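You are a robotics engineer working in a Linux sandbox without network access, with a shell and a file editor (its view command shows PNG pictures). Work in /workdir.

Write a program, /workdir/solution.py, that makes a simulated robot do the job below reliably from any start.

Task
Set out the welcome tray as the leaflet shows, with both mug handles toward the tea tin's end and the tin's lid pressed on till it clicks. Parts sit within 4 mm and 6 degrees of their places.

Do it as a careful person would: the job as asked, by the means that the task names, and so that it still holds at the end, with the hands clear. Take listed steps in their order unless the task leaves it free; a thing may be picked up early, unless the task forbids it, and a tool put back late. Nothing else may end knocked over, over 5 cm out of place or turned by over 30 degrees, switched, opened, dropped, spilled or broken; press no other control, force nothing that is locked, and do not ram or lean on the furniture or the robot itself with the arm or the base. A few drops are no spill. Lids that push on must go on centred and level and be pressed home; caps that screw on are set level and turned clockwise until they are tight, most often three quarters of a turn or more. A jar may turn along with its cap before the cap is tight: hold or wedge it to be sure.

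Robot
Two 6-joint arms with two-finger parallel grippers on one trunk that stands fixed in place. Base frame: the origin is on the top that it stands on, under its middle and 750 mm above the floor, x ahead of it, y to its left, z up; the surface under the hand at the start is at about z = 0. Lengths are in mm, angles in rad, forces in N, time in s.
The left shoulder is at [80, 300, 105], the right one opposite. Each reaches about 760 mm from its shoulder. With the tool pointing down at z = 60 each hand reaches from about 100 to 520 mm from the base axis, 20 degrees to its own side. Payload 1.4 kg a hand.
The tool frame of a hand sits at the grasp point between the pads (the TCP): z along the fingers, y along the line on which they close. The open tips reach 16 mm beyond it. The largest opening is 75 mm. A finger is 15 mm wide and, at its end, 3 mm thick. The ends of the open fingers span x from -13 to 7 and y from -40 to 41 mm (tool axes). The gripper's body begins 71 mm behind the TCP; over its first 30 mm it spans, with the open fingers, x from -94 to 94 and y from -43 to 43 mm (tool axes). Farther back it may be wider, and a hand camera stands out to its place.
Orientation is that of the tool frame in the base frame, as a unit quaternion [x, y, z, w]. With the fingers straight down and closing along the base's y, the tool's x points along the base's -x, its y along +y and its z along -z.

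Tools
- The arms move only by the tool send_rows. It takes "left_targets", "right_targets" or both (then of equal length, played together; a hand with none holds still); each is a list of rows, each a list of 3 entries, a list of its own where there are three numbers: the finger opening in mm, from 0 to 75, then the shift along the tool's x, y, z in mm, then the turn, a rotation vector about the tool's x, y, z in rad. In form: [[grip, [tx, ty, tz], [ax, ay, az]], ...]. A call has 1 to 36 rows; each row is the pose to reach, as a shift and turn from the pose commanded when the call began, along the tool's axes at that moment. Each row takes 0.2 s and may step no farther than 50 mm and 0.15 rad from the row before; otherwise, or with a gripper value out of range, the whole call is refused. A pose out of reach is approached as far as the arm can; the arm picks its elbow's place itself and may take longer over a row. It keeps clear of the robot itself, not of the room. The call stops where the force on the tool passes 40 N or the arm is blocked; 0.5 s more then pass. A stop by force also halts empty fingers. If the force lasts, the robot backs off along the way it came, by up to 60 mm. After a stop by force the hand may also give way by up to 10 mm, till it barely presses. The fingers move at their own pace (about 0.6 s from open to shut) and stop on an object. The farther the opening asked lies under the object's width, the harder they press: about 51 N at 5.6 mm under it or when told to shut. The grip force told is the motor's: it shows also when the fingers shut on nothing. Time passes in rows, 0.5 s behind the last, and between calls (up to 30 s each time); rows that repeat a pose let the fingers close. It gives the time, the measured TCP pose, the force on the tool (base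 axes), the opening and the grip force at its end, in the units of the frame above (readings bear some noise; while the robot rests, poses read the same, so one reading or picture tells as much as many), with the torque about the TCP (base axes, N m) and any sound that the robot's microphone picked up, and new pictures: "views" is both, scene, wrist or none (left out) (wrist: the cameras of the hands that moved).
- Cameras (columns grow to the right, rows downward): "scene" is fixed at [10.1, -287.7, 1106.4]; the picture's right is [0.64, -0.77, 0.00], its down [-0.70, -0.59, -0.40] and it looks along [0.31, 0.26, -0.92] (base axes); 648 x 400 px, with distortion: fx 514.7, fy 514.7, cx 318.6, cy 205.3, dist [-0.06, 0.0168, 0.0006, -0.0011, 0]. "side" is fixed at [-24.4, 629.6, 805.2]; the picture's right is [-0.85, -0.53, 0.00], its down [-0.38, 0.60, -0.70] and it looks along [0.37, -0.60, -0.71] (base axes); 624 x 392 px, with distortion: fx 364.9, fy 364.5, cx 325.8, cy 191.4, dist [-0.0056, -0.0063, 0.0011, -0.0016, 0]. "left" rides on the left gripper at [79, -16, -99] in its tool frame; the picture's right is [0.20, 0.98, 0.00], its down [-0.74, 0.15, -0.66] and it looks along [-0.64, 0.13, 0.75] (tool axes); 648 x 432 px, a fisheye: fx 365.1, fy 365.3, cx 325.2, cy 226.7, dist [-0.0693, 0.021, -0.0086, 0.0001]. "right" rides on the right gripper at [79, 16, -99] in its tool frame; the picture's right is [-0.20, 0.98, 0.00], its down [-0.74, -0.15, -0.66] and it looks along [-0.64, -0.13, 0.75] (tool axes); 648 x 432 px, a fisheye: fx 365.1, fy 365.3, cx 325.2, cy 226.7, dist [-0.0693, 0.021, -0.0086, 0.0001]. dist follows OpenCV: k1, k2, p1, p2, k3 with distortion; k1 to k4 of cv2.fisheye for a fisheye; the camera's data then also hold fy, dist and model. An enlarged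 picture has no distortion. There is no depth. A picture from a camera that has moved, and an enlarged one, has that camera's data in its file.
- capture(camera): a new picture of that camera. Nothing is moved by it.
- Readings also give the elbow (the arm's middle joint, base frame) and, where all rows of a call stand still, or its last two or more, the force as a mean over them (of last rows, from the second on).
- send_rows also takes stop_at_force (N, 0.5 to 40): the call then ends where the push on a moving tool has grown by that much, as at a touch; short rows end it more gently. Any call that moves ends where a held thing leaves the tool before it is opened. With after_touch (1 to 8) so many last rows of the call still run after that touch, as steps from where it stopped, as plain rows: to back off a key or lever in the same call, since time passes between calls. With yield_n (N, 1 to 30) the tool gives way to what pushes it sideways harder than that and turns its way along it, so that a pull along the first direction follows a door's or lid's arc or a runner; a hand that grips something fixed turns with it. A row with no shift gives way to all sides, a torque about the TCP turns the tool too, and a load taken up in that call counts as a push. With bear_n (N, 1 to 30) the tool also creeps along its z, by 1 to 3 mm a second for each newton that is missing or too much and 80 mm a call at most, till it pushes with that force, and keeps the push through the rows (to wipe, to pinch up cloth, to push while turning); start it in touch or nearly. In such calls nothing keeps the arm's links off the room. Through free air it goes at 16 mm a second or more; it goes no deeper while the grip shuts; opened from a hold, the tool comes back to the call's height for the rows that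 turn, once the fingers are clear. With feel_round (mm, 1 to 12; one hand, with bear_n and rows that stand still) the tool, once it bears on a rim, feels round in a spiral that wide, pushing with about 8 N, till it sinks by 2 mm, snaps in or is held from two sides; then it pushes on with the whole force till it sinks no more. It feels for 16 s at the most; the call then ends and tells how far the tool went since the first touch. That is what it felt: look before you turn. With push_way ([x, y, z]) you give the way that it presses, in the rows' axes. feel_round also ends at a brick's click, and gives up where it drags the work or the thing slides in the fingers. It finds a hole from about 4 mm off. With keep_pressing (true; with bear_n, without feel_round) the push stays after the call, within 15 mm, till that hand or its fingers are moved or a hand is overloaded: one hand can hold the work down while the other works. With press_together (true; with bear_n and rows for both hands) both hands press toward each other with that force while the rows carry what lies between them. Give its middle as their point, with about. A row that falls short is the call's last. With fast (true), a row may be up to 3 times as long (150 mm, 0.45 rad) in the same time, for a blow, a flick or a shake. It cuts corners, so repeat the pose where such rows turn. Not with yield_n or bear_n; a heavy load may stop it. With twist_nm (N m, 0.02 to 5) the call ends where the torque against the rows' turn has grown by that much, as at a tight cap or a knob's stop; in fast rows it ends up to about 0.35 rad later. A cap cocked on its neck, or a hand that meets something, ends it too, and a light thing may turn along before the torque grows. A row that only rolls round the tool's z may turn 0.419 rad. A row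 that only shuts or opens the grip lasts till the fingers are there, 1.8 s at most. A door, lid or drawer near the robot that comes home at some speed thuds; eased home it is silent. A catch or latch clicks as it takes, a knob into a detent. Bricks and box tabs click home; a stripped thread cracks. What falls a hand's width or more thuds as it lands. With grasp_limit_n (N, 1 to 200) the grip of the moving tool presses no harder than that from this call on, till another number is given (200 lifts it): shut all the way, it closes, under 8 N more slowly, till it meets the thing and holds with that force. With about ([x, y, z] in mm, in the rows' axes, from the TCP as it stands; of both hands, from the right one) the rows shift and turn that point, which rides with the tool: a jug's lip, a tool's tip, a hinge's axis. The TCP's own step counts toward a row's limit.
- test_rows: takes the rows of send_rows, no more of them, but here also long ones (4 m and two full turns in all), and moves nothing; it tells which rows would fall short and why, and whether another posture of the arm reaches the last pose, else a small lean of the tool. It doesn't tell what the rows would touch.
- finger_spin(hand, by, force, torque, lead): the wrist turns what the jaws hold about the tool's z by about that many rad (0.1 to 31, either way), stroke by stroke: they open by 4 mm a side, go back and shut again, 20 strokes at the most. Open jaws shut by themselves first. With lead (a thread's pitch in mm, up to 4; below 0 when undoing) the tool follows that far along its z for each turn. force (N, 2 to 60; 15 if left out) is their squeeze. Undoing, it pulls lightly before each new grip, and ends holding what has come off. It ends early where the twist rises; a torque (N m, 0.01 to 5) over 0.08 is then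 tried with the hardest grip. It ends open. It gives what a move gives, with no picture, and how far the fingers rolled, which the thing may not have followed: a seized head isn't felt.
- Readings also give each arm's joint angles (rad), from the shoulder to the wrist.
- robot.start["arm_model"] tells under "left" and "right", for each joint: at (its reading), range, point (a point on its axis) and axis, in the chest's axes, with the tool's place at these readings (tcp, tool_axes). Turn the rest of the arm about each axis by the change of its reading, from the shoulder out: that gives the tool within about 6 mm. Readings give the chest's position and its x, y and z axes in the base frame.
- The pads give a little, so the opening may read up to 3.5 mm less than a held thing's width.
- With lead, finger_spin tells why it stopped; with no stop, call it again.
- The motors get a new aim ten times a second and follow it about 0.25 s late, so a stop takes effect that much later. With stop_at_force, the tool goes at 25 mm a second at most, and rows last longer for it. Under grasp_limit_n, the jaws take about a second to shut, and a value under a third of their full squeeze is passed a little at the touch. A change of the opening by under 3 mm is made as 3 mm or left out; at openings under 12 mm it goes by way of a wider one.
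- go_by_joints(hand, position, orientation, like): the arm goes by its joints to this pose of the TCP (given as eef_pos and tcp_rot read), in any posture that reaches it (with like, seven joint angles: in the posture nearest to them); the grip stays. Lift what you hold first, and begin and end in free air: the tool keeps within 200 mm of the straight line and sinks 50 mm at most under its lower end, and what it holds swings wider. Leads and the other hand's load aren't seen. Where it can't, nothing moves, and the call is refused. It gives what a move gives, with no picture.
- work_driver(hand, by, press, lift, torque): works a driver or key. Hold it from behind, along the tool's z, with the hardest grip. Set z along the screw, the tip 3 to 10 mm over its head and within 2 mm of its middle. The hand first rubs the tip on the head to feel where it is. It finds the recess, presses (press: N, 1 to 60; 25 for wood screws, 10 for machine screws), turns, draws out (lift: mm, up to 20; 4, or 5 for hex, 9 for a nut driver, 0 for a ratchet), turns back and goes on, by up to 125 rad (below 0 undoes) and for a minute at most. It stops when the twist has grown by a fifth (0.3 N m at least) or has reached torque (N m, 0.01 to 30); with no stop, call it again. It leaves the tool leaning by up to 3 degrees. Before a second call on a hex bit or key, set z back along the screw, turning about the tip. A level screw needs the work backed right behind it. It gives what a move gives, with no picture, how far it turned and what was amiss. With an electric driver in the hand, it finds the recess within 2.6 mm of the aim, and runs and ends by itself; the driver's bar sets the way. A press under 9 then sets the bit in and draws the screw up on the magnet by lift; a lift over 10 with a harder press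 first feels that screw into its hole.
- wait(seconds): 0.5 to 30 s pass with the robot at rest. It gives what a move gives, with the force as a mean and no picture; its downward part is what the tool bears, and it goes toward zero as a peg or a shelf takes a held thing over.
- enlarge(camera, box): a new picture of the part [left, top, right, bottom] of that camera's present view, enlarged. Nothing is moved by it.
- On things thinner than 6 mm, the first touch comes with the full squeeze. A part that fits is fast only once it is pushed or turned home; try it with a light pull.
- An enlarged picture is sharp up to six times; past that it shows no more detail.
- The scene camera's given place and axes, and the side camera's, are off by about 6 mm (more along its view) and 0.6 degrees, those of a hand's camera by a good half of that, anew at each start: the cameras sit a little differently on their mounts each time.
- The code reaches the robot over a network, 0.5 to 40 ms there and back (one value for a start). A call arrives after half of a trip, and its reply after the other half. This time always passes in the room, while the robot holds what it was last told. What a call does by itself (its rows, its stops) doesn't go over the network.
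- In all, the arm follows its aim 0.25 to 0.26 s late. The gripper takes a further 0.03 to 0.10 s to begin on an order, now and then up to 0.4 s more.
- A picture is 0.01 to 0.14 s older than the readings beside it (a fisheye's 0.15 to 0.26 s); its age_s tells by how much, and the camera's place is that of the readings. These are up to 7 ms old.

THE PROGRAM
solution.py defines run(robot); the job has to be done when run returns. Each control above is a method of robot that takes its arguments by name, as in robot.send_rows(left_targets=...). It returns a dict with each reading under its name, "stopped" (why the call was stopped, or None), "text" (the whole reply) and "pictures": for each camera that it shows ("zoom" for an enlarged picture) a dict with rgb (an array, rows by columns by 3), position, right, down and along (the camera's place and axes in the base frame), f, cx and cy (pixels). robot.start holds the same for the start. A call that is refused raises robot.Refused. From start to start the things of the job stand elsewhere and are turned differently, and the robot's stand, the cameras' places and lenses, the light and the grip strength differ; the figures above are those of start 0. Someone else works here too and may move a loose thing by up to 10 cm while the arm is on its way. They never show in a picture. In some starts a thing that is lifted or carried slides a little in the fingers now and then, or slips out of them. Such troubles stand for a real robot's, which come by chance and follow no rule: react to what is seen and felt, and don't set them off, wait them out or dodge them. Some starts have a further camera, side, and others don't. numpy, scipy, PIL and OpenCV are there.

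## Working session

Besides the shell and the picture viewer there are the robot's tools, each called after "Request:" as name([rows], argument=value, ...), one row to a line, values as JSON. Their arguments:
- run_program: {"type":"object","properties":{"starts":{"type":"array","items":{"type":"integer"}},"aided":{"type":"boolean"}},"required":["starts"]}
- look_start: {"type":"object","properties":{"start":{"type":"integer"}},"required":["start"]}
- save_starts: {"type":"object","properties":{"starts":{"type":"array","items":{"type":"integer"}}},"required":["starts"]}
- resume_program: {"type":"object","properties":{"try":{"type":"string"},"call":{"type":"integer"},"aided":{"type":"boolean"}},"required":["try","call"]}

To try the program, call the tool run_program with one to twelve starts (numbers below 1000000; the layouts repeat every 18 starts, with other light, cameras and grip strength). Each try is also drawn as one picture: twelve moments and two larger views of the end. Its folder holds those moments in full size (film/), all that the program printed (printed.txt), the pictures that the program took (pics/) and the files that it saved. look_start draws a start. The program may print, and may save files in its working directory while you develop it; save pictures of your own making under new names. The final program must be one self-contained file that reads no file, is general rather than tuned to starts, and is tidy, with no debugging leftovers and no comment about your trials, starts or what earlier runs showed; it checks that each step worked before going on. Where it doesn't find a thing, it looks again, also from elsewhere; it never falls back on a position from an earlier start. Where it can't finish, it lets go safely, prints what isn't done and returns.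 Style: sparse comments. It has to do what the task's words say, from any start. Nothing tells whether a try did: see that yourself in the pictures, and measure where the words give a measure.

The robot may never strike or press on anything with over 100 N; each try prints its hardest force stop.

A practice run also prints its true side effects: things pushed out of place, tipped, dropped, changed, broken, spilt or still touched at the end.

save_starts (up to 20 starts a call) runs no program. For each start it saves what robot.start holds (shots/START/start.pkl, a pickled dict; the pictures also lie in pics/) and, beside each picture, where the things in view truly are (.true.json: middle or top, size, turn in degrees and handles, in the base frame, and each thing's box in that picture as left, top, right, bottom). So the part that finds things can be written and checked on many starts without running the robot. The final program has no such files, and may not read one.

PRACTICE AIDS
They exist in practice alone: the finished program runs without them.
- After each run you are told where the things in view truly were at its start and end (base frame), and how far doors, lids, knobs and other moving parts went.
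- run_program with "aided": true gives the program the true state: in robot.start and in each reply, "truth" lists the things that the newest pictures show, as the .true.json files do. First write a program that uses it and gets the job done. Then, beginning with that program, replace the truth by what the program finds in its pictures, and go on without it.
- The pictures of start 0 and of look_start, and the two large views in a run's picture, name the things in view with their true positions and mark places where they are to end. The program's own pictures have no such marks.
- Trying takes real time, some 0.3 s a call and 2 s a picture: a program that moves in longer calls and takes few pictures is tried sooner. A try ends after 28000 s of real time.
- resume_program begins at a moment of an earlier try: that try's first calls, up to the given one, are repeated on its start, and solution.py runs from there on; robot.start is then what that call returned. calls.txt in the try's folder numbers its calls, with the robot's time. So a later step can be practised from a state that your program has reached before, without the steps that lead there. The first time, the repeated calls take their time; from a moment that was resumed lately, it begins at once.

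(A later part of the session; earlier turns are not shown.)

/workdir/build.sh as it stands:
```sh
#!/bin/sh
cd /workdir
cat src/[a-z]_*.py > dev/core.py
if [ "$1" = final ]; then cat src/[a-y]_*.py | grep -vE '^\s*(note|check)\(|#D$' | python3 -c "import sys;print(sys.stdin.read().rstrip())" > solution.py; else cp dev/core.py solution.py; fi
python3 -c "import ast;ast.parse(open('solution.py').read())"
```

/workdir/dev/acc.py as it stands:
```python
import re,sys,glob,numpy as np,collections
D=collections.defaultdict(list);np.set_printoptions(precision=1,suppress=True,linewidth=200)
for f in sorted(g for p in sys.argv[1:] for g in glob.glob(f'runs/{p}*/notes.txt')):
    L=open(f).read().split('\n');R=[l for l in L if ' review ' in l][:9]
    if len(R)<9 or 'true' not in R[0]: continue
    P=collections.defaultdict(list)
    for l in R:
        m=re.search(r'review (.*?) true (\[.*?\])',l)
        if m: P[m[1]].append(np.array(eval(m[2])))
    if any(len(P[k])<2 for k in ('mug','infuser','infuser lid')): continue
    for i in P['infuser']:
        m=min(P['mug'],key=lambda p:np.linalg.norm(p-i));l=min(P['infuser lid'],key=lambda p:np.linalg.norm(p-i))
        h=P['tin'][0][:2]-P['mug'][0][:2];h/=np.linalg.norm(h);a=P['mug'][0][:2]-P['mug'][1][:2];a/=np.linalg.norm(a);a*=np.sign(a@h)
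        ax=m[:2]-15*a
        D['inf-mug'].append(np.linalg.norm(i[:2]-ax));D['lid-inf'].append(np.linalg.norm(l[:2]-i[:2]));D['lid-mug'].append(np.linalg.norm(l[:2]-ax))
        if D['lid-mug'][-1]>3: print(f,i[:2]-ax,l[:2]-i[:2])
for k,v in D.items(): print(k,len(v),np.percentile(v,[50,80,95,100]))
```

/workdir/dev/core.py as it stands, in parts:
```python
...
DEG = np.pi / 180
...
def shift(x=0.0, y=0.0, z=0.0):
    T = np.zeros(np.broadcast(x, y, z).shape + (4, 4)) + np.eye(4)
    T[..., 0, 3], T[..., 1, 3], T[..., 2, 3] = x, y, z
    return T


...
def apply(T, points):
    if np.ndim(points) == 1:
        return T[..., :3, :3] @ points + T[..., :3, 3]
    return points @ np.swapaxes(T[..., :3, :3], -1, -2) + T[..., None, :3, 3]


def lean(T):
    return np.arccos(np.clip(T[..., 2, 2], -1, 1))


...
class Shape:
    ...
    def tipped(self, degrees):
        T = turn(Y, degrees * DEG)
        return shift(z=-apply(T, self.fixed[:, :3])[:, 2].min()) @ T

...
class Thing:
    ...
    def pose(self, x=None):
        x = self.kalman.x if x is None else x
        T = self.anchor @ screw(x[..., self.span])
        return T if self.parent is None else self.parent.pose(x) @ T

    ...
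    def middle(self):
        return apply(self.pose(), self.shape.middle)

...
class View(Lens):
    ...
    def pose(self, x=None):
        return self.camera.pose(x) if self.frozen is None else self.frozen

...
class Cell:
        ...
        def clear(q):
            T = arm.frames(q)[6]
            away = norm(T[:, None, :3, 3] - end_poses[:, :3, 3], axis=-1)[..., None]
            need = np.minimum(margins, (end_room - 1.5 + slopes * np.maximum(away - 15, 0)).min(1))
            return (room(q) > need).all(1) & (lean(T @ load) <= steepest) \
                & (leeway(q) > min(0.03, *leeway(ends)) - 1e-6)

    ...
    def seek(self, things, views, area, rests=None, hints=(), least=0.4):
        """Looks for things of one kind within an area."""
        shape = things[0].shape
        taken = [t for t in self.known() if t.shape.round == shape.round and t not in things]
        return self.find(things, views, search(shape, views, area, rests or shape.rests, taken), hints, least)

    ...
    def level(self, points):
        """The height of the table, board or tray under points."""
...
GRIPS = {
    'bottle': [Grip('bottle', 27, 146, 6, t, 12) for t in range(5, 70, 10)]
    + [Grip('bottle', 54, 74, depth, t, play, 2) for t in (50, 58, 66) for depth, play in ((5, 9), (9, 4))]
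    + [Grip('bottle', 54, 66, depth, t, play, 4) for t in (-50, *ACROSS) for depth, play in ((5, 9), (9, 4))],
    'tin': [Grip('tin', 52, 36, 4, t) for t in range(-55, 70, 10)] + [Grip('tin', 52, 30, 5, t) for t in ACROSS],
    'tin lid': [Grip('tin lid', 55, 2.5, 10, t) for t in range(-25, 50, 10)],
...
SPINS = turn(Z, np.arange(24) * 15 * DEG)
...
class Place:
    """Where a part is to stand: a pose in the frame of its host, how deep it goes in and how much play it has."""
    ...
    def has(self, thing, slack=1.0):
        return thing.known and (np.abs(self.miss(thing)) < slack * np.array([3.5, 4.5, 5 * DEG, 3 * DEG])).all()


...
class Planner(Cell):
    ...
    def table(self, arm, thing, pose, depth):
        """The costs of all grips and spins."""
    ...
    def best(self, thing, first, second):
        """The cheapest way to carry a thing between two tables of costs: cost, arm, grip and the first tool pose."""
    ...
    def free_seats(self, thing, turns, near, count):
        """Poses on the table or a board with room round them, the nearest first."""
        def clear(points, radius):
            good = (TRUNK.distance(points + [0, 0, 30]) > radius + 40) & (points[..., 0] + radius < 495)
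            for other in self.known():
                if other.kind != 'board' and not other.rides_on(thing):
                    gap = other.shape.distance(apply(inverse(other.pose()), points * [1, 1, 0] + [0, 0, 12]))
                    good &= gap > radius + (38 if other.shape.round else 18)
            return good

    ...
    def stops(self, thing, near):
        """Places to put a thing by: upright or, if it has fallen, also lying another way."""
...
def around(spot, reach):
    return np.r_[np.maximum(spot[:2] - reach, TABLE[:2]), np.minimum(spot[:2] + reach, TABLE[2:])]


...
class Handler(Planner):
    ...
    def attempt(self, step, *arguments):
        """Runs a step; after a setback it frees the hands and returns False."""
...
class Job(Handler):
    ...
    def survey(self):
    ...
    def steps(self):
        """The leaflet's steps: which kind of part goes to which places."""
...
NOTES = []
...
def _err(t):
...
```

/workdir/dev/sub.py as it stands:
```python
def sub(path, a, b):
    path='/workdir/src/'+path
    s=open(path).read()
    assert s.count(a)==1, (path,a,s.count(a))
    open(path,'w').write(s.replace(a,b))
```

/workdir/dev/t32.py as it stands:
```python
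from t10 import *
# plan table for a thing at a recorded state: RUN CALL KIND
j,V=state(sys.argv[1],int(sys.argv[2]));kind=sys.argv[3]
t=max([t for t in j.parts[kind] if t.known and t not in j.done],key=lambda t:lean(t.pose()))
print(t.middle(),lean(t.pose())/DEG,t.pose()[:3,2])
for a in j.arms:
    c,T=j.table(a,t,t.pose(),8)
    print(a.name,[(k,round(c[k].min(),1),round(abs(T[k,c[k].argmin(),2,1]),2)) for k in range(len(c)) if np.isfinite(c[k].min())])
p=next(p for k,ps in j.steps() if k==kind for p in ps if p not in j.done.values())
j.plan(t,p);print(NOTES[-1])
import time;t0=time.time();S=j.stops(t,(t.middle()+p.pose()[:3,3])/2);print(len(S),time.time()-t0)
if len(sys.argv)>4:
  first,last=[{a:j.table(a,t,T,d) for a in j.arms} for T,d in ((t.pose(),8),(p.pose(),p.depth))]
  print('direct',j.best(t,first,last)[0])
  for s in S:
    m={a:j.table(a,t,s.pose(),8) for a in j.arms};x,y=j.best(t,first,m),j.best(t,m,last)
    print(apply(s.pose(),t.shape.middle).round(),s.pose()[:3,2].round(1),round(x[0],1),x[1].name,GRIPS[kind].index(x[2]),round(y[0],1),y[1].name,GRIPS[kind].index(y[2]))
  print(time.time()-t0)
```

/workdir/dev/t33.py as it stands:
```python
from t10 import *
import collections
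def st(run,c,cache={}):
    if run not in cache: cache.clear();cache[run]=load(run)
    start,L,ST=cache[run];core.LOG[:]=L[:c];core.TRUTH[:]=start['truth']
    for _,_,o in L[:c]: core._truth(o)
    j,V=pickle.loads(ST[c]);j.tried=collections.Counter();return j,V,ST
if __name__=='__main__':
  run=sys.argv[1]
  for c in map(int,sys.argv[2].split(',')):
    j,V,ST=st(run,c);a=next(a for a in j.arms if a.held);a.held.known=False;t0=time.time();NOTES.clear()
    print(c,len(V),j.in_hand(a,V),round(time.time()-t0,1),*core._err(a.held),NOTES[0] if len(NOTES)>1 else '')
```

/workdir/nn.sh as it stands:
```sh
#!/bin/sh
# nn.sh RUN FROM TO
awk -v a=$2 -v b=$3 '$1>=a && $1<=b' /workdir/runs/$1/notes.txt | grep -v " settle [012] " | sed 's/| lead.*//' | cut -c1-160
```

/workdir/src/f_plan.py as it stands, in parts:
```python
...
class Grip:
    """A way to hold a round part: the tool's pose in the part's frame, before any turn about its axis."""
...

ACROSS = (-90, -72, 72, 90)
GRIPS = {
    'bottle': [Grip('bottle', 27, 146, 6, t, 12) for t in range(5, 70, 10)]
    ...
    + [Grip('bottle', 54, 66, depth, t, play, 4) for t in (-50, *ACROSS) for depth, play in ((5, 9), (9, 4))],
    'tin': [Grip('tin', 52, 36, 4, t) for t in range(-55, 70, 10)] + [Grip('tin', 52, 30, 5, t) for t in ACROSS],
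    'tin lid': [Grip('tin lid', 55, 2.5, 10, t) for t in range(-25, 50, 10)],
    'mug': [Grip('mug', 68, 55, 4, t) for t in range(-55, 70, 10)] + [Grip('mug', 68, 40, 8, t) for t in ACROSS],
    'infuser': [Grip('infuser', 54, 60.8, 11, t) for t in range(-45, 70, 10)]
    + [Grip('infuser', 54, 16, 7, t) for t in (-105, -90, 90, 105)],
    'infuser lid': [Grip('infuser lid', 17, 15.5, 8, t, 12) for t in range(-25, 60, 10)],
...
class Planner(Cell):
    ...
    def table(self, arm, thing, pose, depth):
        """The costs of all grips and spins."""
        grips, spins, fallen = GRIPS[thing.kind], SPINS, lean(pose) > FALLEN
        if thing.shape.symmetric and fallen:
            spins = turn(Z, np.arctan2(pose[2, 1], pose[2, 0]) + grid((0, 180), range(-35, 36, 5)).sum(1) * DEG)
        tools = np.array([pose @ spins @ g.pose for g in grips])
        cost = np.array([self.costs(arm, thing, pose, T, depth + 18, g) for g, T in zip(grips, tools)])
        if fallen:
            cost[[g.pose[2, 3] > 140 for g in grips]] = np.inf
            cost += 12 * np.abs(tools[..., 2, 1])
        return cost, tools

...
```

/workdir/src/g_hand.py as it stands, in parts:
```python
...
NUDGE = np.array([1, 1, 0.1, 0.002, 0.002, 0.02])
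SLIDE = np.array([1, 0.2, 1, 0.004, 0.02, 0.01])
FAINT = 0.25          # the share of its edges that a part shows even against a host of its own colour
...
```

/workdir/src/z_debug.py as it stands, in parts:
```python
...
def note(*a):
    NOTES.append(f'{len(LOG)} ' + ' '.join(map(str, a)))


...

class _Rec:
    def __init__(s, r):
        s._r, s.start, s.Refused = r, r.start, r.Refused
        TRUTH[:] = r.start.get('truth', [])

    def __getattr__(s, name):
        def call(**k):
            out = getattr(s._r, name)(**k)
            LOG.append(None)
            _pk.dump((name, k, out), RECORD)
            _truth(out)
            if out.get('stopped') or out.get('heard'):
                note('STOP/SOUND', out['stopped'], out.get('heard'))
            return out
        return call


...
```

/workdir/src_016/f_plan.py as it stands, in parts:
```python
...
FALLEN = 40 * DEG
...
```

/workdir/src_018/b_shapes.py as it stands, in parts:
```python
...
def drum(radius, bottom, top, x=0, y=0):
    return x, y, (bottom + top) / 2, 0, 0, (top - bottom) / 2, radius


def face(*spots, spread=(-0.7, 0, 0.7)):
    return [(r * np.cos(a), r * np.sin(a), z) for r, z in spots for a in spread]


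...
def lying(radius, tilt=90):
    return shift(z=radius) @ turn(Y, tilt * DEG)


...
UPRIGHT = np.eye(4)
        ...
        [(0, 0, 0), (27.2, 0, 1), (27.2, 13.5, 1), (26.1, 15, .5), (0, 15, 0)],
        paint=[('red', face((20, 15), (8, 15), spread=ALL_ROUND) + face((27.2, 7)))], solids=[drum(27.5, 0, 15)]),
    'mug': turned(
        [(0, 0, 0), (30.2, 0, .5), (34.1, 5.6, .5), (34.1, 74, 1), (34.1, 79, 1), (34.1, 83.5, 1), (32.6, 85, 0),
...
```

Request:
run_program(starts=[38,40,42,43,45,46,47,48], aided=true)

```text
start 38: the program ran to its end; ended at 738 s after 559 calls; force stops 0; side effects: none; picture: runs/020_start38/film.png
truly, at the start (base frame, mm): welcome tray middle [294.0, 36.0, 11.0], turned 107.0 degrees; infuser mug middle [214.0, 333.0, 51.0], turned -162.0 degrees; tea infuser middle [327.0, 344.0, 43.0], turned 93.0 degrees; infuser lid middle [255.0, -377.0, 24.0], turned -87.0 degrees; mineral water bottle middle [410.0, -266.0, 90.0], turned -105.0 degrees; infuser mug middle [208.0, 444.0, 51.0], turned 153.0 degrees; tea infuser middle [321.0, 444.0, 43.0], turned 93.0 degrees; infuser lid middle [405.0, 399.0, 24.0], turned 93.0 degrees; mineral water bottle middle [400.0, -364.0, 90.0], turned 102.0 degrees; tea tin middle [312.0, -258.0, 43.0], turned -84.0 degrees; tin lid middle [225.0, -292.0, 16.0], turned 96.0 degrees; bottle board middle [317.0, -302.0, 4.0], turned -84.0 degrees; mug board middle [302.0, 393.0, 4.0], turned -87.0 degrees; duster middle [587.0, 435.0, 19.0], its own corners [[545.0, 437.0, 2.0], [530.0, 369.0, 18.0], [527.0, 366.0, 20.0], [618.0, 534.0, 2.0]], 25% lying open; duster middle [569.0, -309.0, 19.0], its own corners [[646.0, -290.0, 2.0], [553.0, -333.0, 2.0], [494.0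, -418.0, 2.0], [628.0, -257.0, 5.0]], 29% lying open; tray leaflet middle [567.0, 53.0, 133.0], turned -86.0 degrees
truly, at the end (base frame, mm): welcome tray middle [294.0, 36.0, 11.0], turned 107.0 degrees; infuser mug middle [365.0, -52.0, 53.0], turned 107.0 degrees; tea infuser middle [369.0, -68.0, 75.0], turned 34.0 degrees; infuser lid middle [368.0, -68.0, 119.0], turned -25.0 degrees; mineral water bottle middle [228.0, 78.0, 92.0], turned -43.0 degrees; infuser mug middle [331.0, 63.0, 53.0], turned 107.0 degrees; tea infuser middle [336.0, 49.0, 75.0], turned 4.0 degrees; infuser lid middle [335.0, 49.0, 119.0], turned 34.0 degrees; mineral water bottle middle [262.0, -38.0, 92.0], turned 164.0 degrees; tea tin middle [299.0, 168.0, 45.0], turned -36.0 degrees; tin lid middle [299.0, 168.0, 78.0], turned 158.0 degrees; mug board middle [303.0, 393.0, 4.0], turned -87.0 degrees; bottle board middle [317.0, -302.0, 4.0], turned -84.0 degrees; duster middle [569.0, -309.0, 19.0], its own corners [[646.0, -290.0, 2.0], [553.0, -333.0, 2.0], [494.0, -418.0, 2.0], [628.0, -257.0, 5.0]], 29% lying open; hand brush middle [440.0, -680.0, 69.0], turned 160.0 degrees; duster middle [587.0, 435.0, 19.0], its own corners [[545.0, 437.0, 2.0], [530.0, 369.0, 18.0], [527.0, 366.0, 20.0], [618.0, 534.0, 2.0]], 25% lying open
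The tray is set out.
cpu 113 calls 559 MB 274

start 40: the program ran to its end; ended at 722 s after 566 calls; force stops 0; side effects: none; picture: runs/020_start40/film.png
truly, at the start (base frame, mm): welcome tray middle [340.0, 119.0, 11.0], turned -94.0 degrees; infuser mug middle [259.0, 396.0, 51.0], turned -163.0 degrees; tea infuser middle [373.0, 402.0, 43.0], turned 92.0 degrees; infuser lid middle [349.0, -216.0, 24.0], turned 178.0 degrees; mineral water bottle middle [453.0, -135.0, 90.0], turned -11.0 degrees; infuser mug middle [258.0, 507.0, 51.0], turned 152.0 degrees; tea infuser middle [371.0, 502.0, 43.0], turned 92.0 degrees; infuser lid middle [453.0, 455.0, 24.0], turned 92.0 degrees; mineral water bottle middle [310.0, -131.0, 90.0], turned -102.0 degrees; tea tin middle [265.0, -338.0, 41.0], turned -71.0 degrees; tin lid middle [356.0, -327.0, 15.0], turned 64.0 degrees; bottle board middle [355.0, -225.0, 4.0], turned -90.0 degrees; mug board middle [350.0, 452.0, 4.0], turned -88.0 degrees; duster middle [619.0, -259.0, 19.0], its own corners [[696.0, -240.0, 2.0], [603.0, -283.0, 2.0], [544.0, -368.0, 2.0], [678.0, -207.0, 5.0]], 29% lying open; hand brush middle [490.0, -630.0, 69.0], turned 160.0 degrees; duster middle [637.0, 485.0, 19.0], its own corners [[595.0, 487.0, 2.0], [580.0, 419.0, 18.0], [577.0, 416.0, 20.0], [668.0, 584.0, 2.0]], 25% lying open
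truly, at the end (base frame, mm): welcome tray middle [340.0, 119.0, 11.0], turned -94.0 degrees; infuser mug middle [298.0, 108.0, 53.0], turned -94.0 degrees; tea infuser middle [299.0, 124.0, 75.0], turned 43.0 degrees; infuser lid middle [299.0, 125.0, 119.0], turned -139.0 degrees; mineral water bottle middle [395.0, 175.0, 92.0], turned 15.0 degrees; infuser mug middle [307.0, 227.0, 53.0], turned -95.0 degrees; tea infuser middle [308.0, 244.0, 75.0], turned 42.0 degrees; infuser lid middle [308.0, 244.0, 119.0], turned 49.0 degrees; mineral water bottle middle [388.0, 55.0, 92.0], turned -76.0 degrees; tea tin middle [290.0, -3.0, 45.0], turned -1.0 degrees; tin lid middle [290.0, -3.0, 78.0], turned 166.0 degrees; mug board middle [350.0, 452.0, 4.0], turned -88.0 degrees; bottle board middle [355.0, -225.0, 4.0], turned -90.0 degrees; hand brush middle [490.0, -630.0, 69.0], turned 160.0 degrees
The tray is set out.
cpu 119 calls 566 MB 281

start 42: the program ran to its end; ended at 756 s after 592 calls; force stops 0; side effects: none; picture: runs/020_start42/film.png
truly, at the start (base frame, mm): welcome tray middle [324.0, 11.0, 11.0], turned -97.0 degrees; infuser mug middle [263.0, 281.0, 51.0], turned -165.0 degrees; tea infuser middle [377.0, 285.0, 43.0], turned 90.0 degrees; infuser lid middle [314.0, -410.0, 24.0], turned -131.0 degrees; mineral water bottle middle [449.0, -234.0, 90.0], turned 10.0 degrees; infuser mug middle [264.0, 392.0, 51.0], turned 150.0 degrees; tea infuser middle [377.0, 385.0, 43.0], turned 90.0 degrees; infuser lid middle [458.0, 335.0, 24.0], turned 90.0 degrees; mineral water bottle middle [418.0, -395.0, 90.0], turned -120.0 degrees; tea tin middle [365.0, -258.0, 43.0], turned 54.0 degrees; tin lid middle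 [275.0, -227.0, 16.0], turned 171.0 degrees; mug board middle [355.0, 335.0, 4.0], turned -90.0 degrees; bottle board middle [355.0, -325.0, 4.0], turned -90.0 degrees; duster middle [637.0, 385.0, 19.0], its own corners [[595.0, 387.0, 2.0], [580.0, 319.0, 18.0], [577.0, 316.0, 20.0], [668.0, 484.0, 2.0]], 25% lying open; hand brush middle [490.0, -730.0, 69.0], turned 160.0 degrees; tray leaflet middle [625.0, -31.0, 133.0], turned -92.0 degrees
truly, at the end (base frame, mm): welcome tray middle [324.0, 11.0, 11.0], turned -97.0 degrees; infuser mug middle [279.0, 2.0, 53.0], turned -97.0 degrees; tea infuser middle [281.0, 16.0, 75.0], turned 37.0 degrees; infuser lid middle [297.0, 136.0, 119.0], turned -33.0 degrees; mineral water bottle middle [383.0, 65.0, 92.0], turned 47.0 degrees; infuser mug middle [296.0, 122.0, 53.0], turned -97.0 degrees; tea infuser middle [298.0, 136.0, 75.0], turned 28.0 degrees; infuser lid middle [282.0, 16.0, 119.0], turned 38.0 degrees; mineral water bottle middle [369.0, -55.0, 92.0], turned -68.0 degrees; tea tin middle [267.0, -109.0, 45.0], turned 76.0 degrees; tin lid middle [267.0, -109.0, 78.0], turned -167.0 degrees; mug board middle [355.0, 335.0, 4.0], turned -90.0 degrees; bottle board middle [355.0, -325.0, 4.0], turned -90.0 degrees; duster middle [619.0, -359.0, 19.0], its own corners [[696.0, -340.0, 2.0], [603.0, -383.0, 2.0], [544.0, -468.0, 2.0], [678.0, -307.0, 5.0]], 29% lying open
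stopped in row 7 (left hand): the held thing left the tool; the commanded pose is now the measured one
The tray is set out.
cpu 139 calls 592 MB 274

start 43: the program ran to its end; ended at 709 s after 527 calls; force stops 0; side effects: none; picture: runs/020_start43/film.png
truly, at the start (base frame, mm): welcome tray middle [284.0, -17.0, 11.0], turned -96.0 degrees; infuser mug middle [215.0, 279.0, 51.0], turned -162.0 degrees; tea infuser middle [329.0, 288.0, 43.0], turned 93.0 degrees; infuser lid middle [310.0, -423.0, 24.0], turned -152.0 degrees; mineral water bottle middle [396.0, -296.0, 90.0], turned -84.0 degrees; infuser mug middle [211.0, 391.0, 51.0], turned 153.0 degrees; tea infuser middle [324.0, 388.0, 43.0], turned 93.0 degrees; infuser lid middle [407.0, 342.0, 24.0], turned 93.0 degrees; mineral water bottle middle [415.0, -419.0, 90.0], turned -52.0 degrees; tea tin middle [268.0, -261.0, 43.0], turned -143.0 degrees; tin lid middle [277.0, -339.0, 16.0], turned -90.0 degrees; mug board middle [304.0, 337.0, 4.0], turned -87.0 degrees; bottle board middle [303.0, -354.0, 4.0], turned -84.0 degrees; duster middle [569.0, -359.0, 19.0], its own corners [[646.0, -340.0, 2.0], [553.0, -383.0, 2.0], [494.0, -468.0, 2.0], [628.0, -307.0, 5.0]], 29% lying open; duster middle [587.0, 385.0, 19.0], its own corners [[545.0, 387.0, 2.0], [530.0, 319.0, 18.0], [527.0, 316.0, 20.0], [618.0, 484.0, 2.0]], 25% lying open; tray leaflet middle [527.0, -9.0, 133.0], turned -93.0 degrees
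truly, at the end (base frame, mm): welcome tray middle [284.0, -17.0, 11.0], turned -96.0 degrees; infuser mug middle [240.0, -27.0, 53.0], turned -96.0 degrees; tea infuser middle [242.0, -12.0, 75.0], turned 26.0 degrees; infuser lid middle [255.0, 107.0, 119.0], turned -53.0 degrees; mineral water bottle middle [342.0, 36.0, 92.0], turned -29.0 degrees; infuser mug middle [254.0, 93.0, 53.0], turned -96.0 degrees; tea infuser middle [256.0, 107.0, 75.0], turned 26.0 degrees; infuser lid middle [241.0, -11.0, 119.0], turned 26.0 degrees; mineral water bottle middle [329.0, -83.0, 92.0], turned 2.0 degrees; tea tin middle [228.0, -136.0, 45.0], turned -105.0 degrees; tin lid middle [228.0, -136.0, 78.0], turned -22.0 degrees; bottle board middle [303.0, -354.0, 4.0], turned -84.0 degrees; mug board middle [304.0, 337.0, 4.0], turned -87.0 degrees; duster middle [569.0, -359.0, 19.0], its own corners [[646.0, -340.0, 2.0], [553.0, -383.0, 2.0], [494.0, -468.0, 2.0], [628.0, -307.0, 5.0]], 29% lying open; duster middle [587.0, 385.0, 19.0], its own corners [[545.0, 387.0, 2.0], [530.0, 319.0, 18.0], [527.0, 316.0, 20.0], [618.0, 484.0, 2.0]], 25% lying open; tray leaflet middle [527.0, -9.0, 133.0], turned -93.0 degrees
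The tray is set out.
cpu 119 calls 527 MB 272

start 45: the program ran to its end; ended at 711 s after 545 calls; force stops 0; side effects: none; picture: runs/020_start45/film.png
truly, at the start (base frame, mm): welcome tray middle [337.0, 63.0, 11.0], turned -86.0 degrees; infuser mug middle [265.0, 325.0, 51.0], turned -165.0 degrees; tea infuser middle [380.0, 329.0, 43.0], turned 90.0 degrees; infuser lid middle [355.0, -325.0, 24.0], turned 90.0 degrees; mineral water bottle middle [465.0, -195.0, 90.0], turned 52.0 degrees; infuser mug middle [266.0, 436.0, 51.0], turned 150.0 degrees; tea infuser middle [379.0, 429.0, 43.0], turned 90.0 degrees; infuser lid middle [460.0, 379.0, 24.0], turned 90.0 degrees; mineral water bottle middle [473.0, -312.0, 90.0], turned 117.0 degrees; tea tin middle [327.0, -179.0, 43.0], turned 8.0 degrees; tin lid middle [265.0, -255.0, 16.0], turned 90.0 degrees; bottle board middle [355.0, -275.0, 4.0], turned -90.0 degrees; mug board middle [357.0, 379.0, 4.0], turned -90.0 degrees; duster middle [619.0, -309.0, 19.0], its own corners [[696.0, -290.0, 2.0], [603.0, -333.0, 2.0], [544.0, -418.0, 2.0], [678.0, -257.0, 5.0]], 29% lying open; hand brush middle [490.0, -680.0, 69.0], turned 160.0 degrees; duster middle [637.0, 435.0, 19.0], its own corners [[595.0, 437.0, 2.0], [580.0, 369.0, 18.0], [577.0, 366.0, 20.0], [668.0, 534.0, 2.0]], 25% lying open
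truly, at the end (base frame, mm): welcome tray middle [337.0, 63.0, 11.0], turned -86.0 degrees; infuser mug middle [297.0, 46.0, 53.0], turned -85.0 degrees; tea infuser middle [297.0, 60.0, 75.0], turned 50.0 degrees; infuser lid middle [289.0, 179.0, 119.0], turned 152.0 degrees; mineral water bottle middle [386.0, 127.0, 92.0], turned 86.0 degrees; infuser mug middle [289.0, 165.0, 53.0], turned -89.0 degrees; tea infuser middle [289.0, 180.0, 75.0], turned 47.0 degrees; infuser lid middle [296.0, 60.0, 119.0], turned 31.0 degrees; mineral water bottle middle [394.0, 5.0, 92.0], turned 165.0 degrees; tea tin middle [304.0, -66.0, 45.0], turned 27.0 degrees; tin lid middle [304.0, -66.0, 78.0], turned 139.0 degrees; bottle board middle [355.0, -275.0, 4.0], turned -90.0 degrees; mug board middle [357.0, 379.0, 4.0], turned -90.0 degrees; hand brush middle [490.0, -680.0, 69.0], turned 160.0 degrees; duster middle [619.0, -309.0, 19.0], its own corners [[696.0, -290.0, 2.0], [603.0, -333.0, 2.0], [544.0, -418.0, 2.0], [678.0, -257.0, 5.0]], 29% lying open
The tray is set out.
cpu 121 calls 545 MB 279

start 46: the program ran to its end; ended at 711 s after 546 calls; force stops 0; side effects: none; picture: runs/020_start46/film.png
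truly, at the start (base frame, mm): welcome tray middle [322.0, 45.0, 11.0], turned -94.0 degrees; infuser mug middle [211.0, 357.0, 51.0], turned -164.0 degrees; tea infuser middle [325.0, 363.0, 43.0], turned 91.0 degrees; infuser lid middle [335.0, -367.0, 24.0], turned -101.0 degrees; mineral water bottle middle [386.0, -199.0, 90.0], turned -1.0 degrees; infuser mug middle [211.0, 469.0, 51.0], turned 151.0 degrees; tea infuser middle [324.0, 463.0, 43.0], turned 91.0 degrees; infuser lid middle [406.0, 414.0, 24.0], turned 91.0 degrees; mineral water bottle middle [420.0, -313.0, 90.0], turned -137.0 degrees; tea tin middle [313.0, -188.0, 43.0], turned -90.0 degrees; tin lid middle [220.0, -215.0, 16.0], turned 136.0 degrees; bottle board middle [305.0, -275.0, 4.0], turned -90.0 degrees; mug board middle [303.0, 412.0, 4.0], turned -89.0 degrees; duster middle [587.0, 435.0, 19.0], its own corners [[545.0, 437.0, 2.0], [530.0, 369.0, 18.0], [527.0, 366.0, 20.0], [618.0, 534.0, 2.0]], 25% lying open; duster middle [569.0, -309.0, 19.0], its own corners [[646.0, -290.0, 2.0], [553.0, -333.0, 2.0], [494.0, -418.0, 2.0], [628.0, -257.0, 5.0]], 29% lying open; tray leaflet middle [561.0, 42.0, 133.0], turned -88.0 degrees
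truly, at the end (base frame, mm): welcome tray middle [322.0, 45.0, 11.0], turned -94.0 degrees; infuser mug middle [279.0, 33.0, 53.0], turned -93.0 degrees; tea infuser middle [279.0, 49.0, 75.0], turned 27.0 degrees; infuser lid middle [289.0, 169.0, 119.0], turned -14.0 degrees; mineral water bottle middle [380.0, 101.0, 92.0], turned 40.0 degrees; infuser mug middle [288.0, 154.0, 53.0], turned -93.0 degrees; tea infuser middle [289.0, 169.0, 75.0], turned 28.0 degrees; infuser lid middle [279.0, 49.0, 119.0], turned 6.0 degrees; mineral water bottle middle [369.0, -20.0, 92.0], turned -96.0 degrees; tea tin middle [270.0, -77.0, 45.0], turned -64.0 degrees; tin lid middle [270.0, -77.0, 78.0], turned -169.0 degrees; mug board middle [303.0, 412.0, 4.0], turned -89.0 degrees; bottle board middle [305.0, -275.0, 4.0], turned -90.0 degrees; duster middle [569.0, -309.0, 19.0], its own corners [[646.0, -290.0, 2.0], [553.0, -333.0, 2.0], [494.0, -418.0, 2.0], [628.0, -257.0, 5.0]], 29% lying open; hand brush middle [440.0, -680.0, 69.0], turned 160.0 degrees; duster middle [587.0, 435.0, 19.0], its own corners [[545.0, 437.0, 2.0], [530.0, 369.0, 18.0], [527.0, 366.0, 20.0], [618.0, 534.0, 2.0]], 25% lying open
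The tray is set out.
cpu 121 calls 546 MB 274

start 47: the program ran to its end; ended at 719 s after 554 calls; force stops 0; side effects: none; picture: runs/020_start47/film.png
truly, at the start (base frame, mm): welcome tray middle [270.0, -95.0, 11.0], turned -90.0 degrees; infuser mug middle [208.0, 187.0, 51.0], turned -168.0 degrees; tea infuser middle [322.0, 184.0, 43.0], turned 87.0 degrees; infuser lid middle [224.0, -328.0, 24.0], turned 154.0 degrees; mineral water bottle middle [416.0, -476.0, 90.0], turned 173.0 degrees; infuser mug middle [216.0, 298.0, 51.0], turned 147.0 degrees; tea infuser middle [328.0, 284.0, 43.0], turned 87.0 degrees; infuser lid middle [406.0, 229.0, 24.0], turned 87.0 degrees; mineral water bottle middle [316.0, -482.0, 90.0], turned -137.0 degrees; tea tin middle [323.0, -359.0, 43.0], turned 95.0 degrees; tin lid middle [218.0, -487.0, 16.0], turned -74.0 degrees; mug board middle [303.0, 235.0, 4.0], turned -93.0 degrees; bottle board middle [305.0, -425.0, 4.0], turned -90.0 degrees; duster middle [587.0, 285.0, 19.0], its own corners [[545.0, 287.0, 2.0], [530.0, 219.0, 18.0], [527.0, 216.0, 20.0], [618.0, 384.0, 2.0]], 25% lying open; tray leaflet middle [554.0, -147.0, 133.0], turned -90.0 degrees; duster middle [569.0, -459.0, 19.0], its own corners [[646.0, -440.0, 2.0], [553.0, -483.0, 2.0], [494.0, -568.0, 2.0], [628.0, -407.0, 5.0]], 29% lying open
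truly, at the end (base frame, mm): welcome tray middle [270.0, -95.0, 11.0], turned -90.0 degrees; infuser mug middle [228.0, -110.0, 53.0], turned -90.0 degrees; tea infuser middle [228.0, -96.0, 75.0], turned 57.0 degrees; infuser lid middle [229.0, -95.0, 119.0], turned -116.0 degrees; mineral water bottle middle [322.0, -156.0, 92.0], turned -127.0 degrees; infuser mug middle [229.0, 11.0, 53.0], turned -89.0 degrees; tea infuser middle [227.0, 25.0, 75.0], turned 27.0 degrees; infuser lid middle [228.0, 25.0, 119.0], turned 42.0 degrees; mineral water bottle middle [323.0, -35.0, 92.0], turned -47.0 degrees; tea tin middle [229.0, -221.0, 45.0], turned 125.0 degrees; tin lid middle [229.0, -221.0, 78.0], turned 17.0 degrees; bottle board middle [305.0, -425.0, 4.0], turned -90.0 degrees; mug board middle [303.0, 235.0, 4.0], turned -93.0 degrees; tray leaflet middle [554.0, -147.0, 133.0], turned -90.0 degrees; duster middle [587.0, 285.0, 19.0], its own corners [[545.0, 287.0, 2.0], [530.0, 219.0, 18.0], [527.0, 216.0, 20.0], [618.0, 384.0, 2.0]], 25% lying open; duster middle [569.0, -459.0, 19.0], its own corners [[646.0, -440.0, 2.0], [553.0, -483.0, 2.0], [494.0, -568.0, 2.0], [628.0, -407.0, 5.0]], 29% lying open
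The tray is set out.
cpu 130 calls 554 MB 275

start 48: the program ran to its end; ended at 681 s after 521 calls; force stops 0; side effects: none; picture: runs/020_start48/film.png
truly, at the start (base frame, mm): welcome tray middle [318.0, -8.0, 11.0], turned -84.0 degrees; infuser mug middle [265.0, 278.0, 51.0], turned -161.0 degrees; tea infuser middle [379.0, 289.0, 43.0], turned 94.0 degrees; infuser lid middle [277.0, -433.0, 22.0], turned 96.0 degrees; mineral water bottle middle [447.0, -300.0, 90.0], turned -97.0 degrees; infuser mug middle [259.0, 389.0, 51.0], turned 154.0 degrees; tea infuser middle [372.0, 389.0, 43.0], turned 94.0 degrees; infuser lid middle [456.0, 344.0, 24.0], turned 94.0 degrees; mineral water bottle middle [418.0, -402.0, 90.0], turned -43.0 degrees; tea tin middle [350.0, -288.0, 43.0], turned -97.0 degrees; tin lid middle [281.0, -244.0, 16.0], turned 100.0 degrees; mug board middle [353.0, 338.0, 4.0], turned -86.0 degrees; bottle board middle [344.0, -333.0, 4.0], turned -97.0 degrees; duster middle [637.0, 385.0, 19.0], its own corners [[595.0, 387.0, 2.0], [580.0, 319.0, 18.0], [577.0, 316.0, 20.0], [668.0, 484.0, 2.0]], 25% lying open; hand brush middle [490.0, -730.0, 69.0], turned 160.0 degrees; tray leaflet middle [617.0, -12.0, 133.0], turned -88.0 degrees
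truly, at the end (base frame, mm): welcome tray middle [318.0, -8.0, 11.0], turned -84.0 degrees; infuser mug middle [278.0, -28.0, 53.0], turned -83.0 degrees; tea infuser middle [276.0, -13.0, 75.0], turned 41.0 degrees; infuser lid middle [265.0, 107.0, 119.0], turned -154.0 degrees; mineral water bottle middle [365.0, 57.0, 92.0], turned -46.0 degrees; infuser mug middle [266.0, 92.0, 53.0], turned -84.0 degrees; tea infuser middle [264.0, 107.0, 75.0], turned 40.0 degrees; infuser lid middle [277.0, -12.0, 119.0], turned 41.0 degrees; mineral water bottle middle [378.0, -62.0, 92.0], turned 9.0 degrees; tea tin middle [291.0, -138.0, 45.0], turned -61.0 degrees; tin lid middle [291.0, -138.0, 78.0], turned 122.0 degrees; bottle board middle [344.0, -333.0, 4.0], turned -97.0 degrees; mug board middle [353.0, 338.0, 4.0], turned -86.0 degrees; duster middle [619.0, -359.0, 19.0], its own corners [[696.0, -340.0, 2.0], [603.0, -383.0, 2.0], [544.0, -468.0, 2.0], [678.0, -307.0, 5.0]], 29% lying open
The tray is set out.
cpu 119 calls 521 MB 300
```

```bash
cd /workdir && rm -f runs/01[6-8]*/log.pkl.x; python3 dev/acc.py 020; grep -E "(hover|down|released|review|lifted) mug" runs/020_start45/notes.txt | sed 's/| lead.*//' | cut -c1-150; c=$(grep -m1 "left the tool" runs/020_start42/notes.txt | cut -d' ' -f1); ./nn.sh 020_start42 $((c-12)) $((c+22)) | grep -v follow
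```

```text
inf-mug 16 [1.  1.5 2.1 2.3]
lid-inf 16 [1.  1.  1.4 1.4]
lid-mug 16 [1.3 1.5 2.  2. ]
254 lifted mug true [266.0, 325.0, 77.0] 0 err [-0.6  7.8  0.2] 0.3 
258 hover mug true [297.0, 49.0, 83.0] 0 err [-0.2  8.3  1. ] -0.2 | miss [ 0.2  2.7 31.2] 0.1 0.0 | host [0.  9.5 2.1] -0.2 
262 hover mug true [296.0, 46.0, 68.0] 0 err [-0.2  8.8  1.6] -0.3 | miss [-0.6  0.2 16.7] 0.1 0.0 | host [0.1 9.4 2.2] -0.2 
270 down mug true [297.0, 46.0, 53.0] 0 err [0.2 8.7 0.7] 0.1 | miss [0.9 0.3 0.7] 0.4 0.3 | host [0.1 9.4 2.2] -0.2 
276 released mug true [297.0, 46.0, 53.0] 0 err [0.3 8.8 0.7] -0.4 | miss [0.8 0.4 0.8] 0.4 0.8 | host [0.1 9.4 2.2] -0.2 
294 lifted mug true [266.0, 436.0, 77.0] 0 err [-0.8  8.6  2.4] 0.2 
300 hover mug true [287.0, 165.0, 81.0] 1 err [0.6 8.8 2. ] 3.0 | miss [-1.6 -1.4 29.3] 1.5 0.8 | host [0.2 9.4 2.2] -0.2 
305 hover mug true [289.0, 165.0, 67.0] 1 err [-0.1  9.5  1.7] 1.5 | miss [ 0.6  0.3 15.4] 0.3 1.2 | host [0.  9.5 2.2] -0.3 
313 down mug true [289.0, 165.0, 53.0] 0 err [-0.5  8.8  0.9] 1.2 | miss [-0.  -1.   0.4] 0.5 0.6 | host [0.  9.5 2.2] -0.3 
319 released mug true [289.0, 165.0, 53.0] 0 err [0.1 8.9 0.9] 0.6 | miss [ 0.9 -0.8  0.4] 0.5 2.2 | host [0.1 9.5 2.2] -0.3 
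543 review mug true [297.0, 46.0, 53.0] 0 err [0.2 9.6 0.4] -0.1 | miss [0.1 0.5 0.1] 0.1 1.0 | host [0.3 9.9 2.3] -0.1
543 review mug true [289.0, 165.0, 53.0] 0 err [-0.2  9.4  0.7] 0.6 | miss [ 0.5 -0.6  0.1] 0.4 2.3 | host [0.3 9.9 2.3] -0.1
395 approach infuser true [377.0, 385.0, 43.0] 0 err [-4.6 -6.1 -0.8] 0.2 
398 approach infuser true [377.0, 385.0, 43.0] 0 err [-4.8 -6.1 -0.8] 0.3 
399 width infuser 51.8
406 lifted infuser true [378.0, 386.0, 69.0] 0 err [-5.2 -6.5  0.7] 0.4 
407 STOP/SOUND stopped in row 7 (left hand): the held thing left the tool; the commanded pose is now the measured one None
407 TROUBLE stopped in row 7 (left hand): the held thing left the tool; the commanded pose is now the measured one
416 found infuser 0.67 False True [67. 63. 55. 41. 27.]
416 located infuser true [382.0, 330.0, 43.0] 0 err [-4.4 -5.9 -1.1] 0.0
416 plan infuser 3.2 left direct [  5.7  -5.3 118.6  38.    1.6   6.8] 7
421 GONE infuser MISSING
429 found infuser 0.72 False True [72. 68. 44. 35.]
429 located infuser true [299.0, 366.0, 43.0] 0 err [-4.7 -6.2 -0.7] 0.1
429 plan infuser 3.2 left direct [ 15.4 -23.2 132.   42.6  -0.9   1.8] 7
```

```bash
cd /workdir && for f in $(grep -l "left the tool" runs/*/notes.txt); do c=$(grep -m1 "left the tool" $f | cut -d' ' -f1); echo "$f: $(grep -m1 'left the tool' $f | cut -c1-50)"; awk -v c=$c '$1<c && ($2=="lifted"||$2=="hover"||$2=="width"){l=$0} END{print "    ",substr(l,1,70)}' $f; awk -v c=$c '$1>c && $2=="located"{print "    ",substr($0,1,70);exit}' $f; done; ls -d runs/00[89]* runs/01* runs/02* | wc -l; grep -l "GONE" runs/01[5-9]*/notes.txt runs/02*/notes.txt | wc -l
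```

```text
runs/013_start4/notes.txt: 370 STOP/SOUND stopped in row 7 (left hand): the h
     369 lifted infuser true [371.0, 503.0, 66.0] 0 err [ 3.3 13.  -1. ] 0.
     378 located infuser true [377.0, 451.0, 43.0] 0 err [ 6.1 14.6 -7.2] 1
runs/016_start10/notes.txt: 261 STOP/SOUND stopped in row 11 (left hand): the 
     260 lifted mug true [213.0, 358.0, 76.0] 0 err [-2.3 -3.7  0.8] -0.4 |
     270 located mug true [218.0, 255.0, 34.0] 69 err [-3.  -4.3  1.2] 0.3
runs/017_start18/notes.txt: 129 STOP/SOUND stopped in row 8 (right hand): the 
     121 hover bottle true [369.0, -42.0, 123.0] 1 err [-5.2  6.6 -0.2] 0.0
     133 located bottle true [333.0, -105.0, 43.0] 96 err [-5.   5.  -0.5] 
runs/017_start27/notes.txt: 569 STOP/SOUND stopped in row 4 (left hand): the h
     568 lifted infuser lid true [461.0, 380.0, 46.0] 1 err [ 1.3 -6.7 -0.5
     578 located infuser lid true [461.0, 369.0, 24.0] 0 err [ 1.6 -6.7 -1.
runs/018_start34/notes.txt: 101 STOP/SOUND stopped in row 5 (right hand): the 
     99 width bottle 26.5
     110 located bottle true [417.0, -391.0, 35.0] 90 err [ 5.5 -1.2 -1. ] 
runs/020_start42/notes.txt: 407 STOP/SOUND stopped in row 7 (left hand): the h
     406 lifted infuser true [378.0, 386.0, 69.0] 0 err [-5.2 -6.5  0.7] 0.
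     416 located infuser true [382.0, 330.0, 43.0] 0 err [-4.4 -5.9 -1.1] 0
73
11
```

```bash
cd /workdir && rm -rf src_020 && cp -r src src_020 && cat > /tmp/e.py <<'E'
import sys;sys.path.insert(0,'dev')
from sub import sub
sub('g_hand.py',"0.004, 0.02, 0.01])","0.004, 0.02, 0.018])")
sub('f_plan.py',"ACROSS = (-90, -72, 72, 90)\n","ACROSS, UNDER = (-90, -72, 72, 90), (-140, -130, 130, 140)\n")
sub('f_plan.py',"[Grip('tin', 52, 30, 5, t) for t in ACROSS],","[Grip('tin', 52, 30, 5, t) for t in ACROSS + UNDER],")
sub('f_plan.py',"[Grip('tin lid', 55, 2.5, 10, t) for t in range(-25, 50, 10)],","[Grip('tin lid', 55, 2.5, 10, t) for t in range(-55, 60, 10)]\n    + [Grip('tin lid', 55, 4.5, 10, t) for t in UNDER],")
sub('f_plan.py',"for t in (-105, -90, 90, 105)],","for t in (-105, -90, 90, 105) + UNDER],")
sub('f_plan.py',"SPINS, lean(pose) > FALLEN\n","SPINS, FALLEN < lean(pose) < np.pi - FALLEN\n")
sub('b_shapes.py',"face((27.2, 7)))], solids=[drum(27.5, 0, 15)]),","face((27.2, 7)))],\n        solids=[drum(27.5, 0, 15)], rests=[UPRIGHT, lying(27.2)]),")
E
python3 /tmp/e.py && ./build.sh && python3 dev/t32.py 018_start20 578 infuser v | sed 's/np.float64//g' | grep -v " inf " | head -24;python3 dev/t32.py 018_start26 219 "tin lid" v | sed 's/np.float64//g' | grep -v " inf " | head -20
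```

```text
Traceback (most recent call last):
  File "/workdir/dev/t32.py", line 4, in <module>
    t=max([t for t in j.parts[kind] if t.known and t not in j.done],key=lambda t:lean(t.pose()))
ValueError: max() iterable argument is empty
Traceback (most recent call last):
  File "/workdir/dev/t32.py", line 4, in <module>
    t=max([t for t in j.parts[kind] if t.known and t not in j.done],key=lambda t:lean(t.pose()))
ValueError: max() iterable argument is empty
```

```bash
cd /workdir && cat > dev/t37.py <<'E'
from t33 import *
def located(run,a,b,kind):
    j,V,ST=st(run,b);views=[]
    for c in sorted(ST):
        if a<=c<=b:
            jj,VV=pickle.loads(ST[c])
            for w in VV:
                w.frozen=w.pose() if w.camera is not jj.scene else None
                w.camera={'scene':j.scene,'left':j.arms[0].camera,'right':j.arms[1].camera}[w.camera.kind]
                w.postures={j.arms[k]:p for k,p in enumerate(w.postures.values())};views.append(w)
    t=next(t for t in j.parts[kind] if not t.known);NOTES.clear()
    rests=[*t.shape.rests]+[t.shape.tipped(x) for x in (25,50,70,110,135,180)]
    print(j.seek([t],views[-7:],around(t.middle(),130),rests,[t.anchor],0.49),NOTES,*core._err(t))
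    return j,t,views
if __name__=='__main__':
  kind=sys.argv[4];j,t,V=located(sys.argv[1],int(sys.argv[2]),int(sys.argv[3]),kind)
  for p in j.done.values(): p.play=0
  p=next(p for k,ps in j.steps() if k==kind for p in ps if not any(q.host is p.host and q.host is not j.tray for q in j.done.values()))
  first,last=[{a:j.table(a,t,T,d) for a in j.arms} for T,d in ((t.pose(),8),(p.pose(),p.depth))]
  for a in j.arms: print(a.name,[(k,float(round(c.min(),1))) for k,c in enumerate(first[a][0]) if np.isfinite(c.min())])
  for s in j.stops(t,(t.middle()+p.pose()[:3,3])/2):
    m={a:j.table(a,t,s.pose(),8) for a in j.arms};x,y=j.best(t,first,m),j.best(t,m,last)
    if lean(s.pose())>1: print(apply(s.pose(),t.shape.middle).round(),s.pose()[:3,2].round(1),round(x[0],1),x[1].name,GRIPS[kind].index(x[2]),round(y[0],1),y[1].name,GRIPS[kind].index(y[2]))
E
python3 dev/t37.py 018_start20 560 578 infuser | head -20;python3 dev/t37.py 018_start26 205 219 "tin lid" | head -20
```

```text
True ['578 found infuser 0.53 False False [53. 52. 50. 45. 39. 34. 32. 31. 29. 29. 29.]'] true [460.0, 298.0, 38.0] 171 err [ 4.4 -0.3 -1.4] -0.1
left [(12, 30.7), (16, 0.2), (17, 0.3), (18, 1.3), (19, 1.2)]
right []
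[400. 240.  31.] [0.  1.  0.1] 38.2 left 12 6.3 left 10
[400. 240.  31.] [-0.  -1.   0.1] 16.2 left 18 9.9 left 11
[400. 260.  31.] [1.  0.  0.1] 7.4 left 18 inf left 0
[320. 340.  39.] [-0.  -1.   0.1] 16.5 left 17 8.5 left 11
[300. 340.  39.] [1.  0.  0.1] inf left 0 inf left 0
[300. 340.  39.] [0.  1.  0.1] 39.7 left 12 7.0 left 10
[300. 340.  39.] [-1.   0.   0.1] inf left 0 inf left 0
[300. 360.  39.] [-0.7 -0.7  0.1] 44.6 left 12 6.6 left 2
[300. 360.  39.] [ 0.7 -0.7  0.1] 6.4 left 18 8.7 left 11
[260. 340.  39.] [-0.  -1.   0.1] 16.8 left 17 8.4 left 11
[280. 360.  39.] [0.7 0.7 0.1] 5.9 left 18 11.3 left 11
[280. 360.  39.] [-0.7  0.7  0.1] 38.3 left 12 4.5 left 8
[240. 340.  39.] [1.  0.  0.1] inf left 0 9.2 left 11
[240. 340.  39.] [0.7 0.7 0.1] 12.4 left 18 8.9 left 11
[240. 340.  39.] [0.  1.  0.1] 38.0 left 12 7.0 left 9
[240. 340.  39.] [-0.7  0.7  0.1] 38.1 left 12 4.4 left 8
[240. 340.  39.] [-1.   0.   0.1] inf left 0 inf left 0
True ['219 found tin lid 0.67 False False [67. 66. 66. 66. 66. 66. 66. 63. 61. 61. 61. 61. 60. 59. 42. 32.]'] true [320.0, -168.0, 21.0] 144 err [ 6.1 14.1  0.8] 0.4
left []
right [(12, 2.7), (13, 6.2), (15, 6.4)]
[ 320. -200.   27.] [0. 1. 0.] 12.7 right 15 inf left 0
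[ 320. -200.   27.] [-0. -1.  0.] inf left 0 4.7 right 10
[ 260. -200.   27.] [0. 1. 0.] 13.4 right 15 inf left 0
[ 260. -200.   27.] [-0. -1.  0.] inf left 0 4.7 right 10
[ 380. -200.   27.] [0. 1. 0.] 12.6 right 15 inf left 0
[ 380. -200.   27.] [-0. -1.  0.] inf left 0 4.8 right 10
[ 200. -160.   27.] [1. 0. 0.] 11.7 right 12 18.2 right 11
[ 200. -160.   27.] [0.7 0.7 0. ] inf left 0 inf left 0
[ 200. -160.   27.] [0. 1. 0.] 11.7 right 15 9.8 right 11
[ 200. -160.   27.] [-0.7  0.7  0. ] 15.5 right 13 inf left 0
[ 200. -160.   27.] [-1.  0.  0.] inf left 0 6.7 right 10
[ 200. -160.   27.] [-0.7 -0.7  0. ] inf left 0 inf left 0
[ 200. -160.   27.] [-0. -1.  0.] inf left 0 5.4 right 10
[ 200. -160.   27.] [ 0.7 -0.7  0. ] inf left 0 6.2 right 11
[ 300. -240.   35.] [0. 1. 0.] 13.4 right 12 inf left 0
[ 300. -240.   35.] [-0. -1.  0.] inf left 0 4.6 right 10
[ 220. -200.   27.] [1. 0. 0.] 16.7 right 15 inf left 0
```

```bash
cd /workdir && cat > /tmp/e.py <<'E'
import sys;sys.path.insert(0,'dev')
from sub import sub
sub('z_debug.py',"class _Rec:",'''FLIP = True


def _flip_work(s):
    s.survey()
    for kind in ('tin lid', 'infuser', 'tin'):
        t = min(s.parts[kind], key=lambda t: abs(t.middle()[1]))
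        home = Place(None, shift(*t.pose()[:2, 3], s.level(t.middle())), 0)
        tab = lambda T: {a: s.table(a, t, T, 8) for a in s.arms}
        flat = shift(*-apply(t.shape.rests[1], t.shape.middle)[:2]) @ t.shape.rests[1]
        over = Place(None, home.seat @ t.shape.tipped(180), 0)
        first, last = tab(t.pose()), tab(over.pose())
        seats = s.free_seats(t, SPINS[::3] @ flat, t.middle(), 24)
        cost = [s.best(t, first, m)[0] + s.best(t, m, last)[0] for m in map(tab, seats)]
        note('FLIP', kind, min(cost))
        if np.isfinite(min(cost)):
            s.attempt(s.carry, t, Place(None, seats[np.argmin(cost)], 0))
            s.attempt(s.carry, t, over)
        for a in s.arms:
            s.attempt(s.park, a)
        print(kind, 'turned to', round(lean(t.pose()) / DEG), t.known)
        t.known = False
        note('UNFLIP', kind)
        for _ in range(7):
            s.attempt(s.carry, t, home)
            if home.has(t):
                break
        print(kind, 'back', home.has(t), _)


if FLIP:
    Job.work = _flip_work
    Job.sits = lambda s, t, p: p.has(t)
    Job.press = lambda s, t, p: None


class _Rec:''')
E
python3 /tmp/e.py && ./build.sh; rm -f runs/01[6-8]*/log.pkl
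```

```text
(no output)
```

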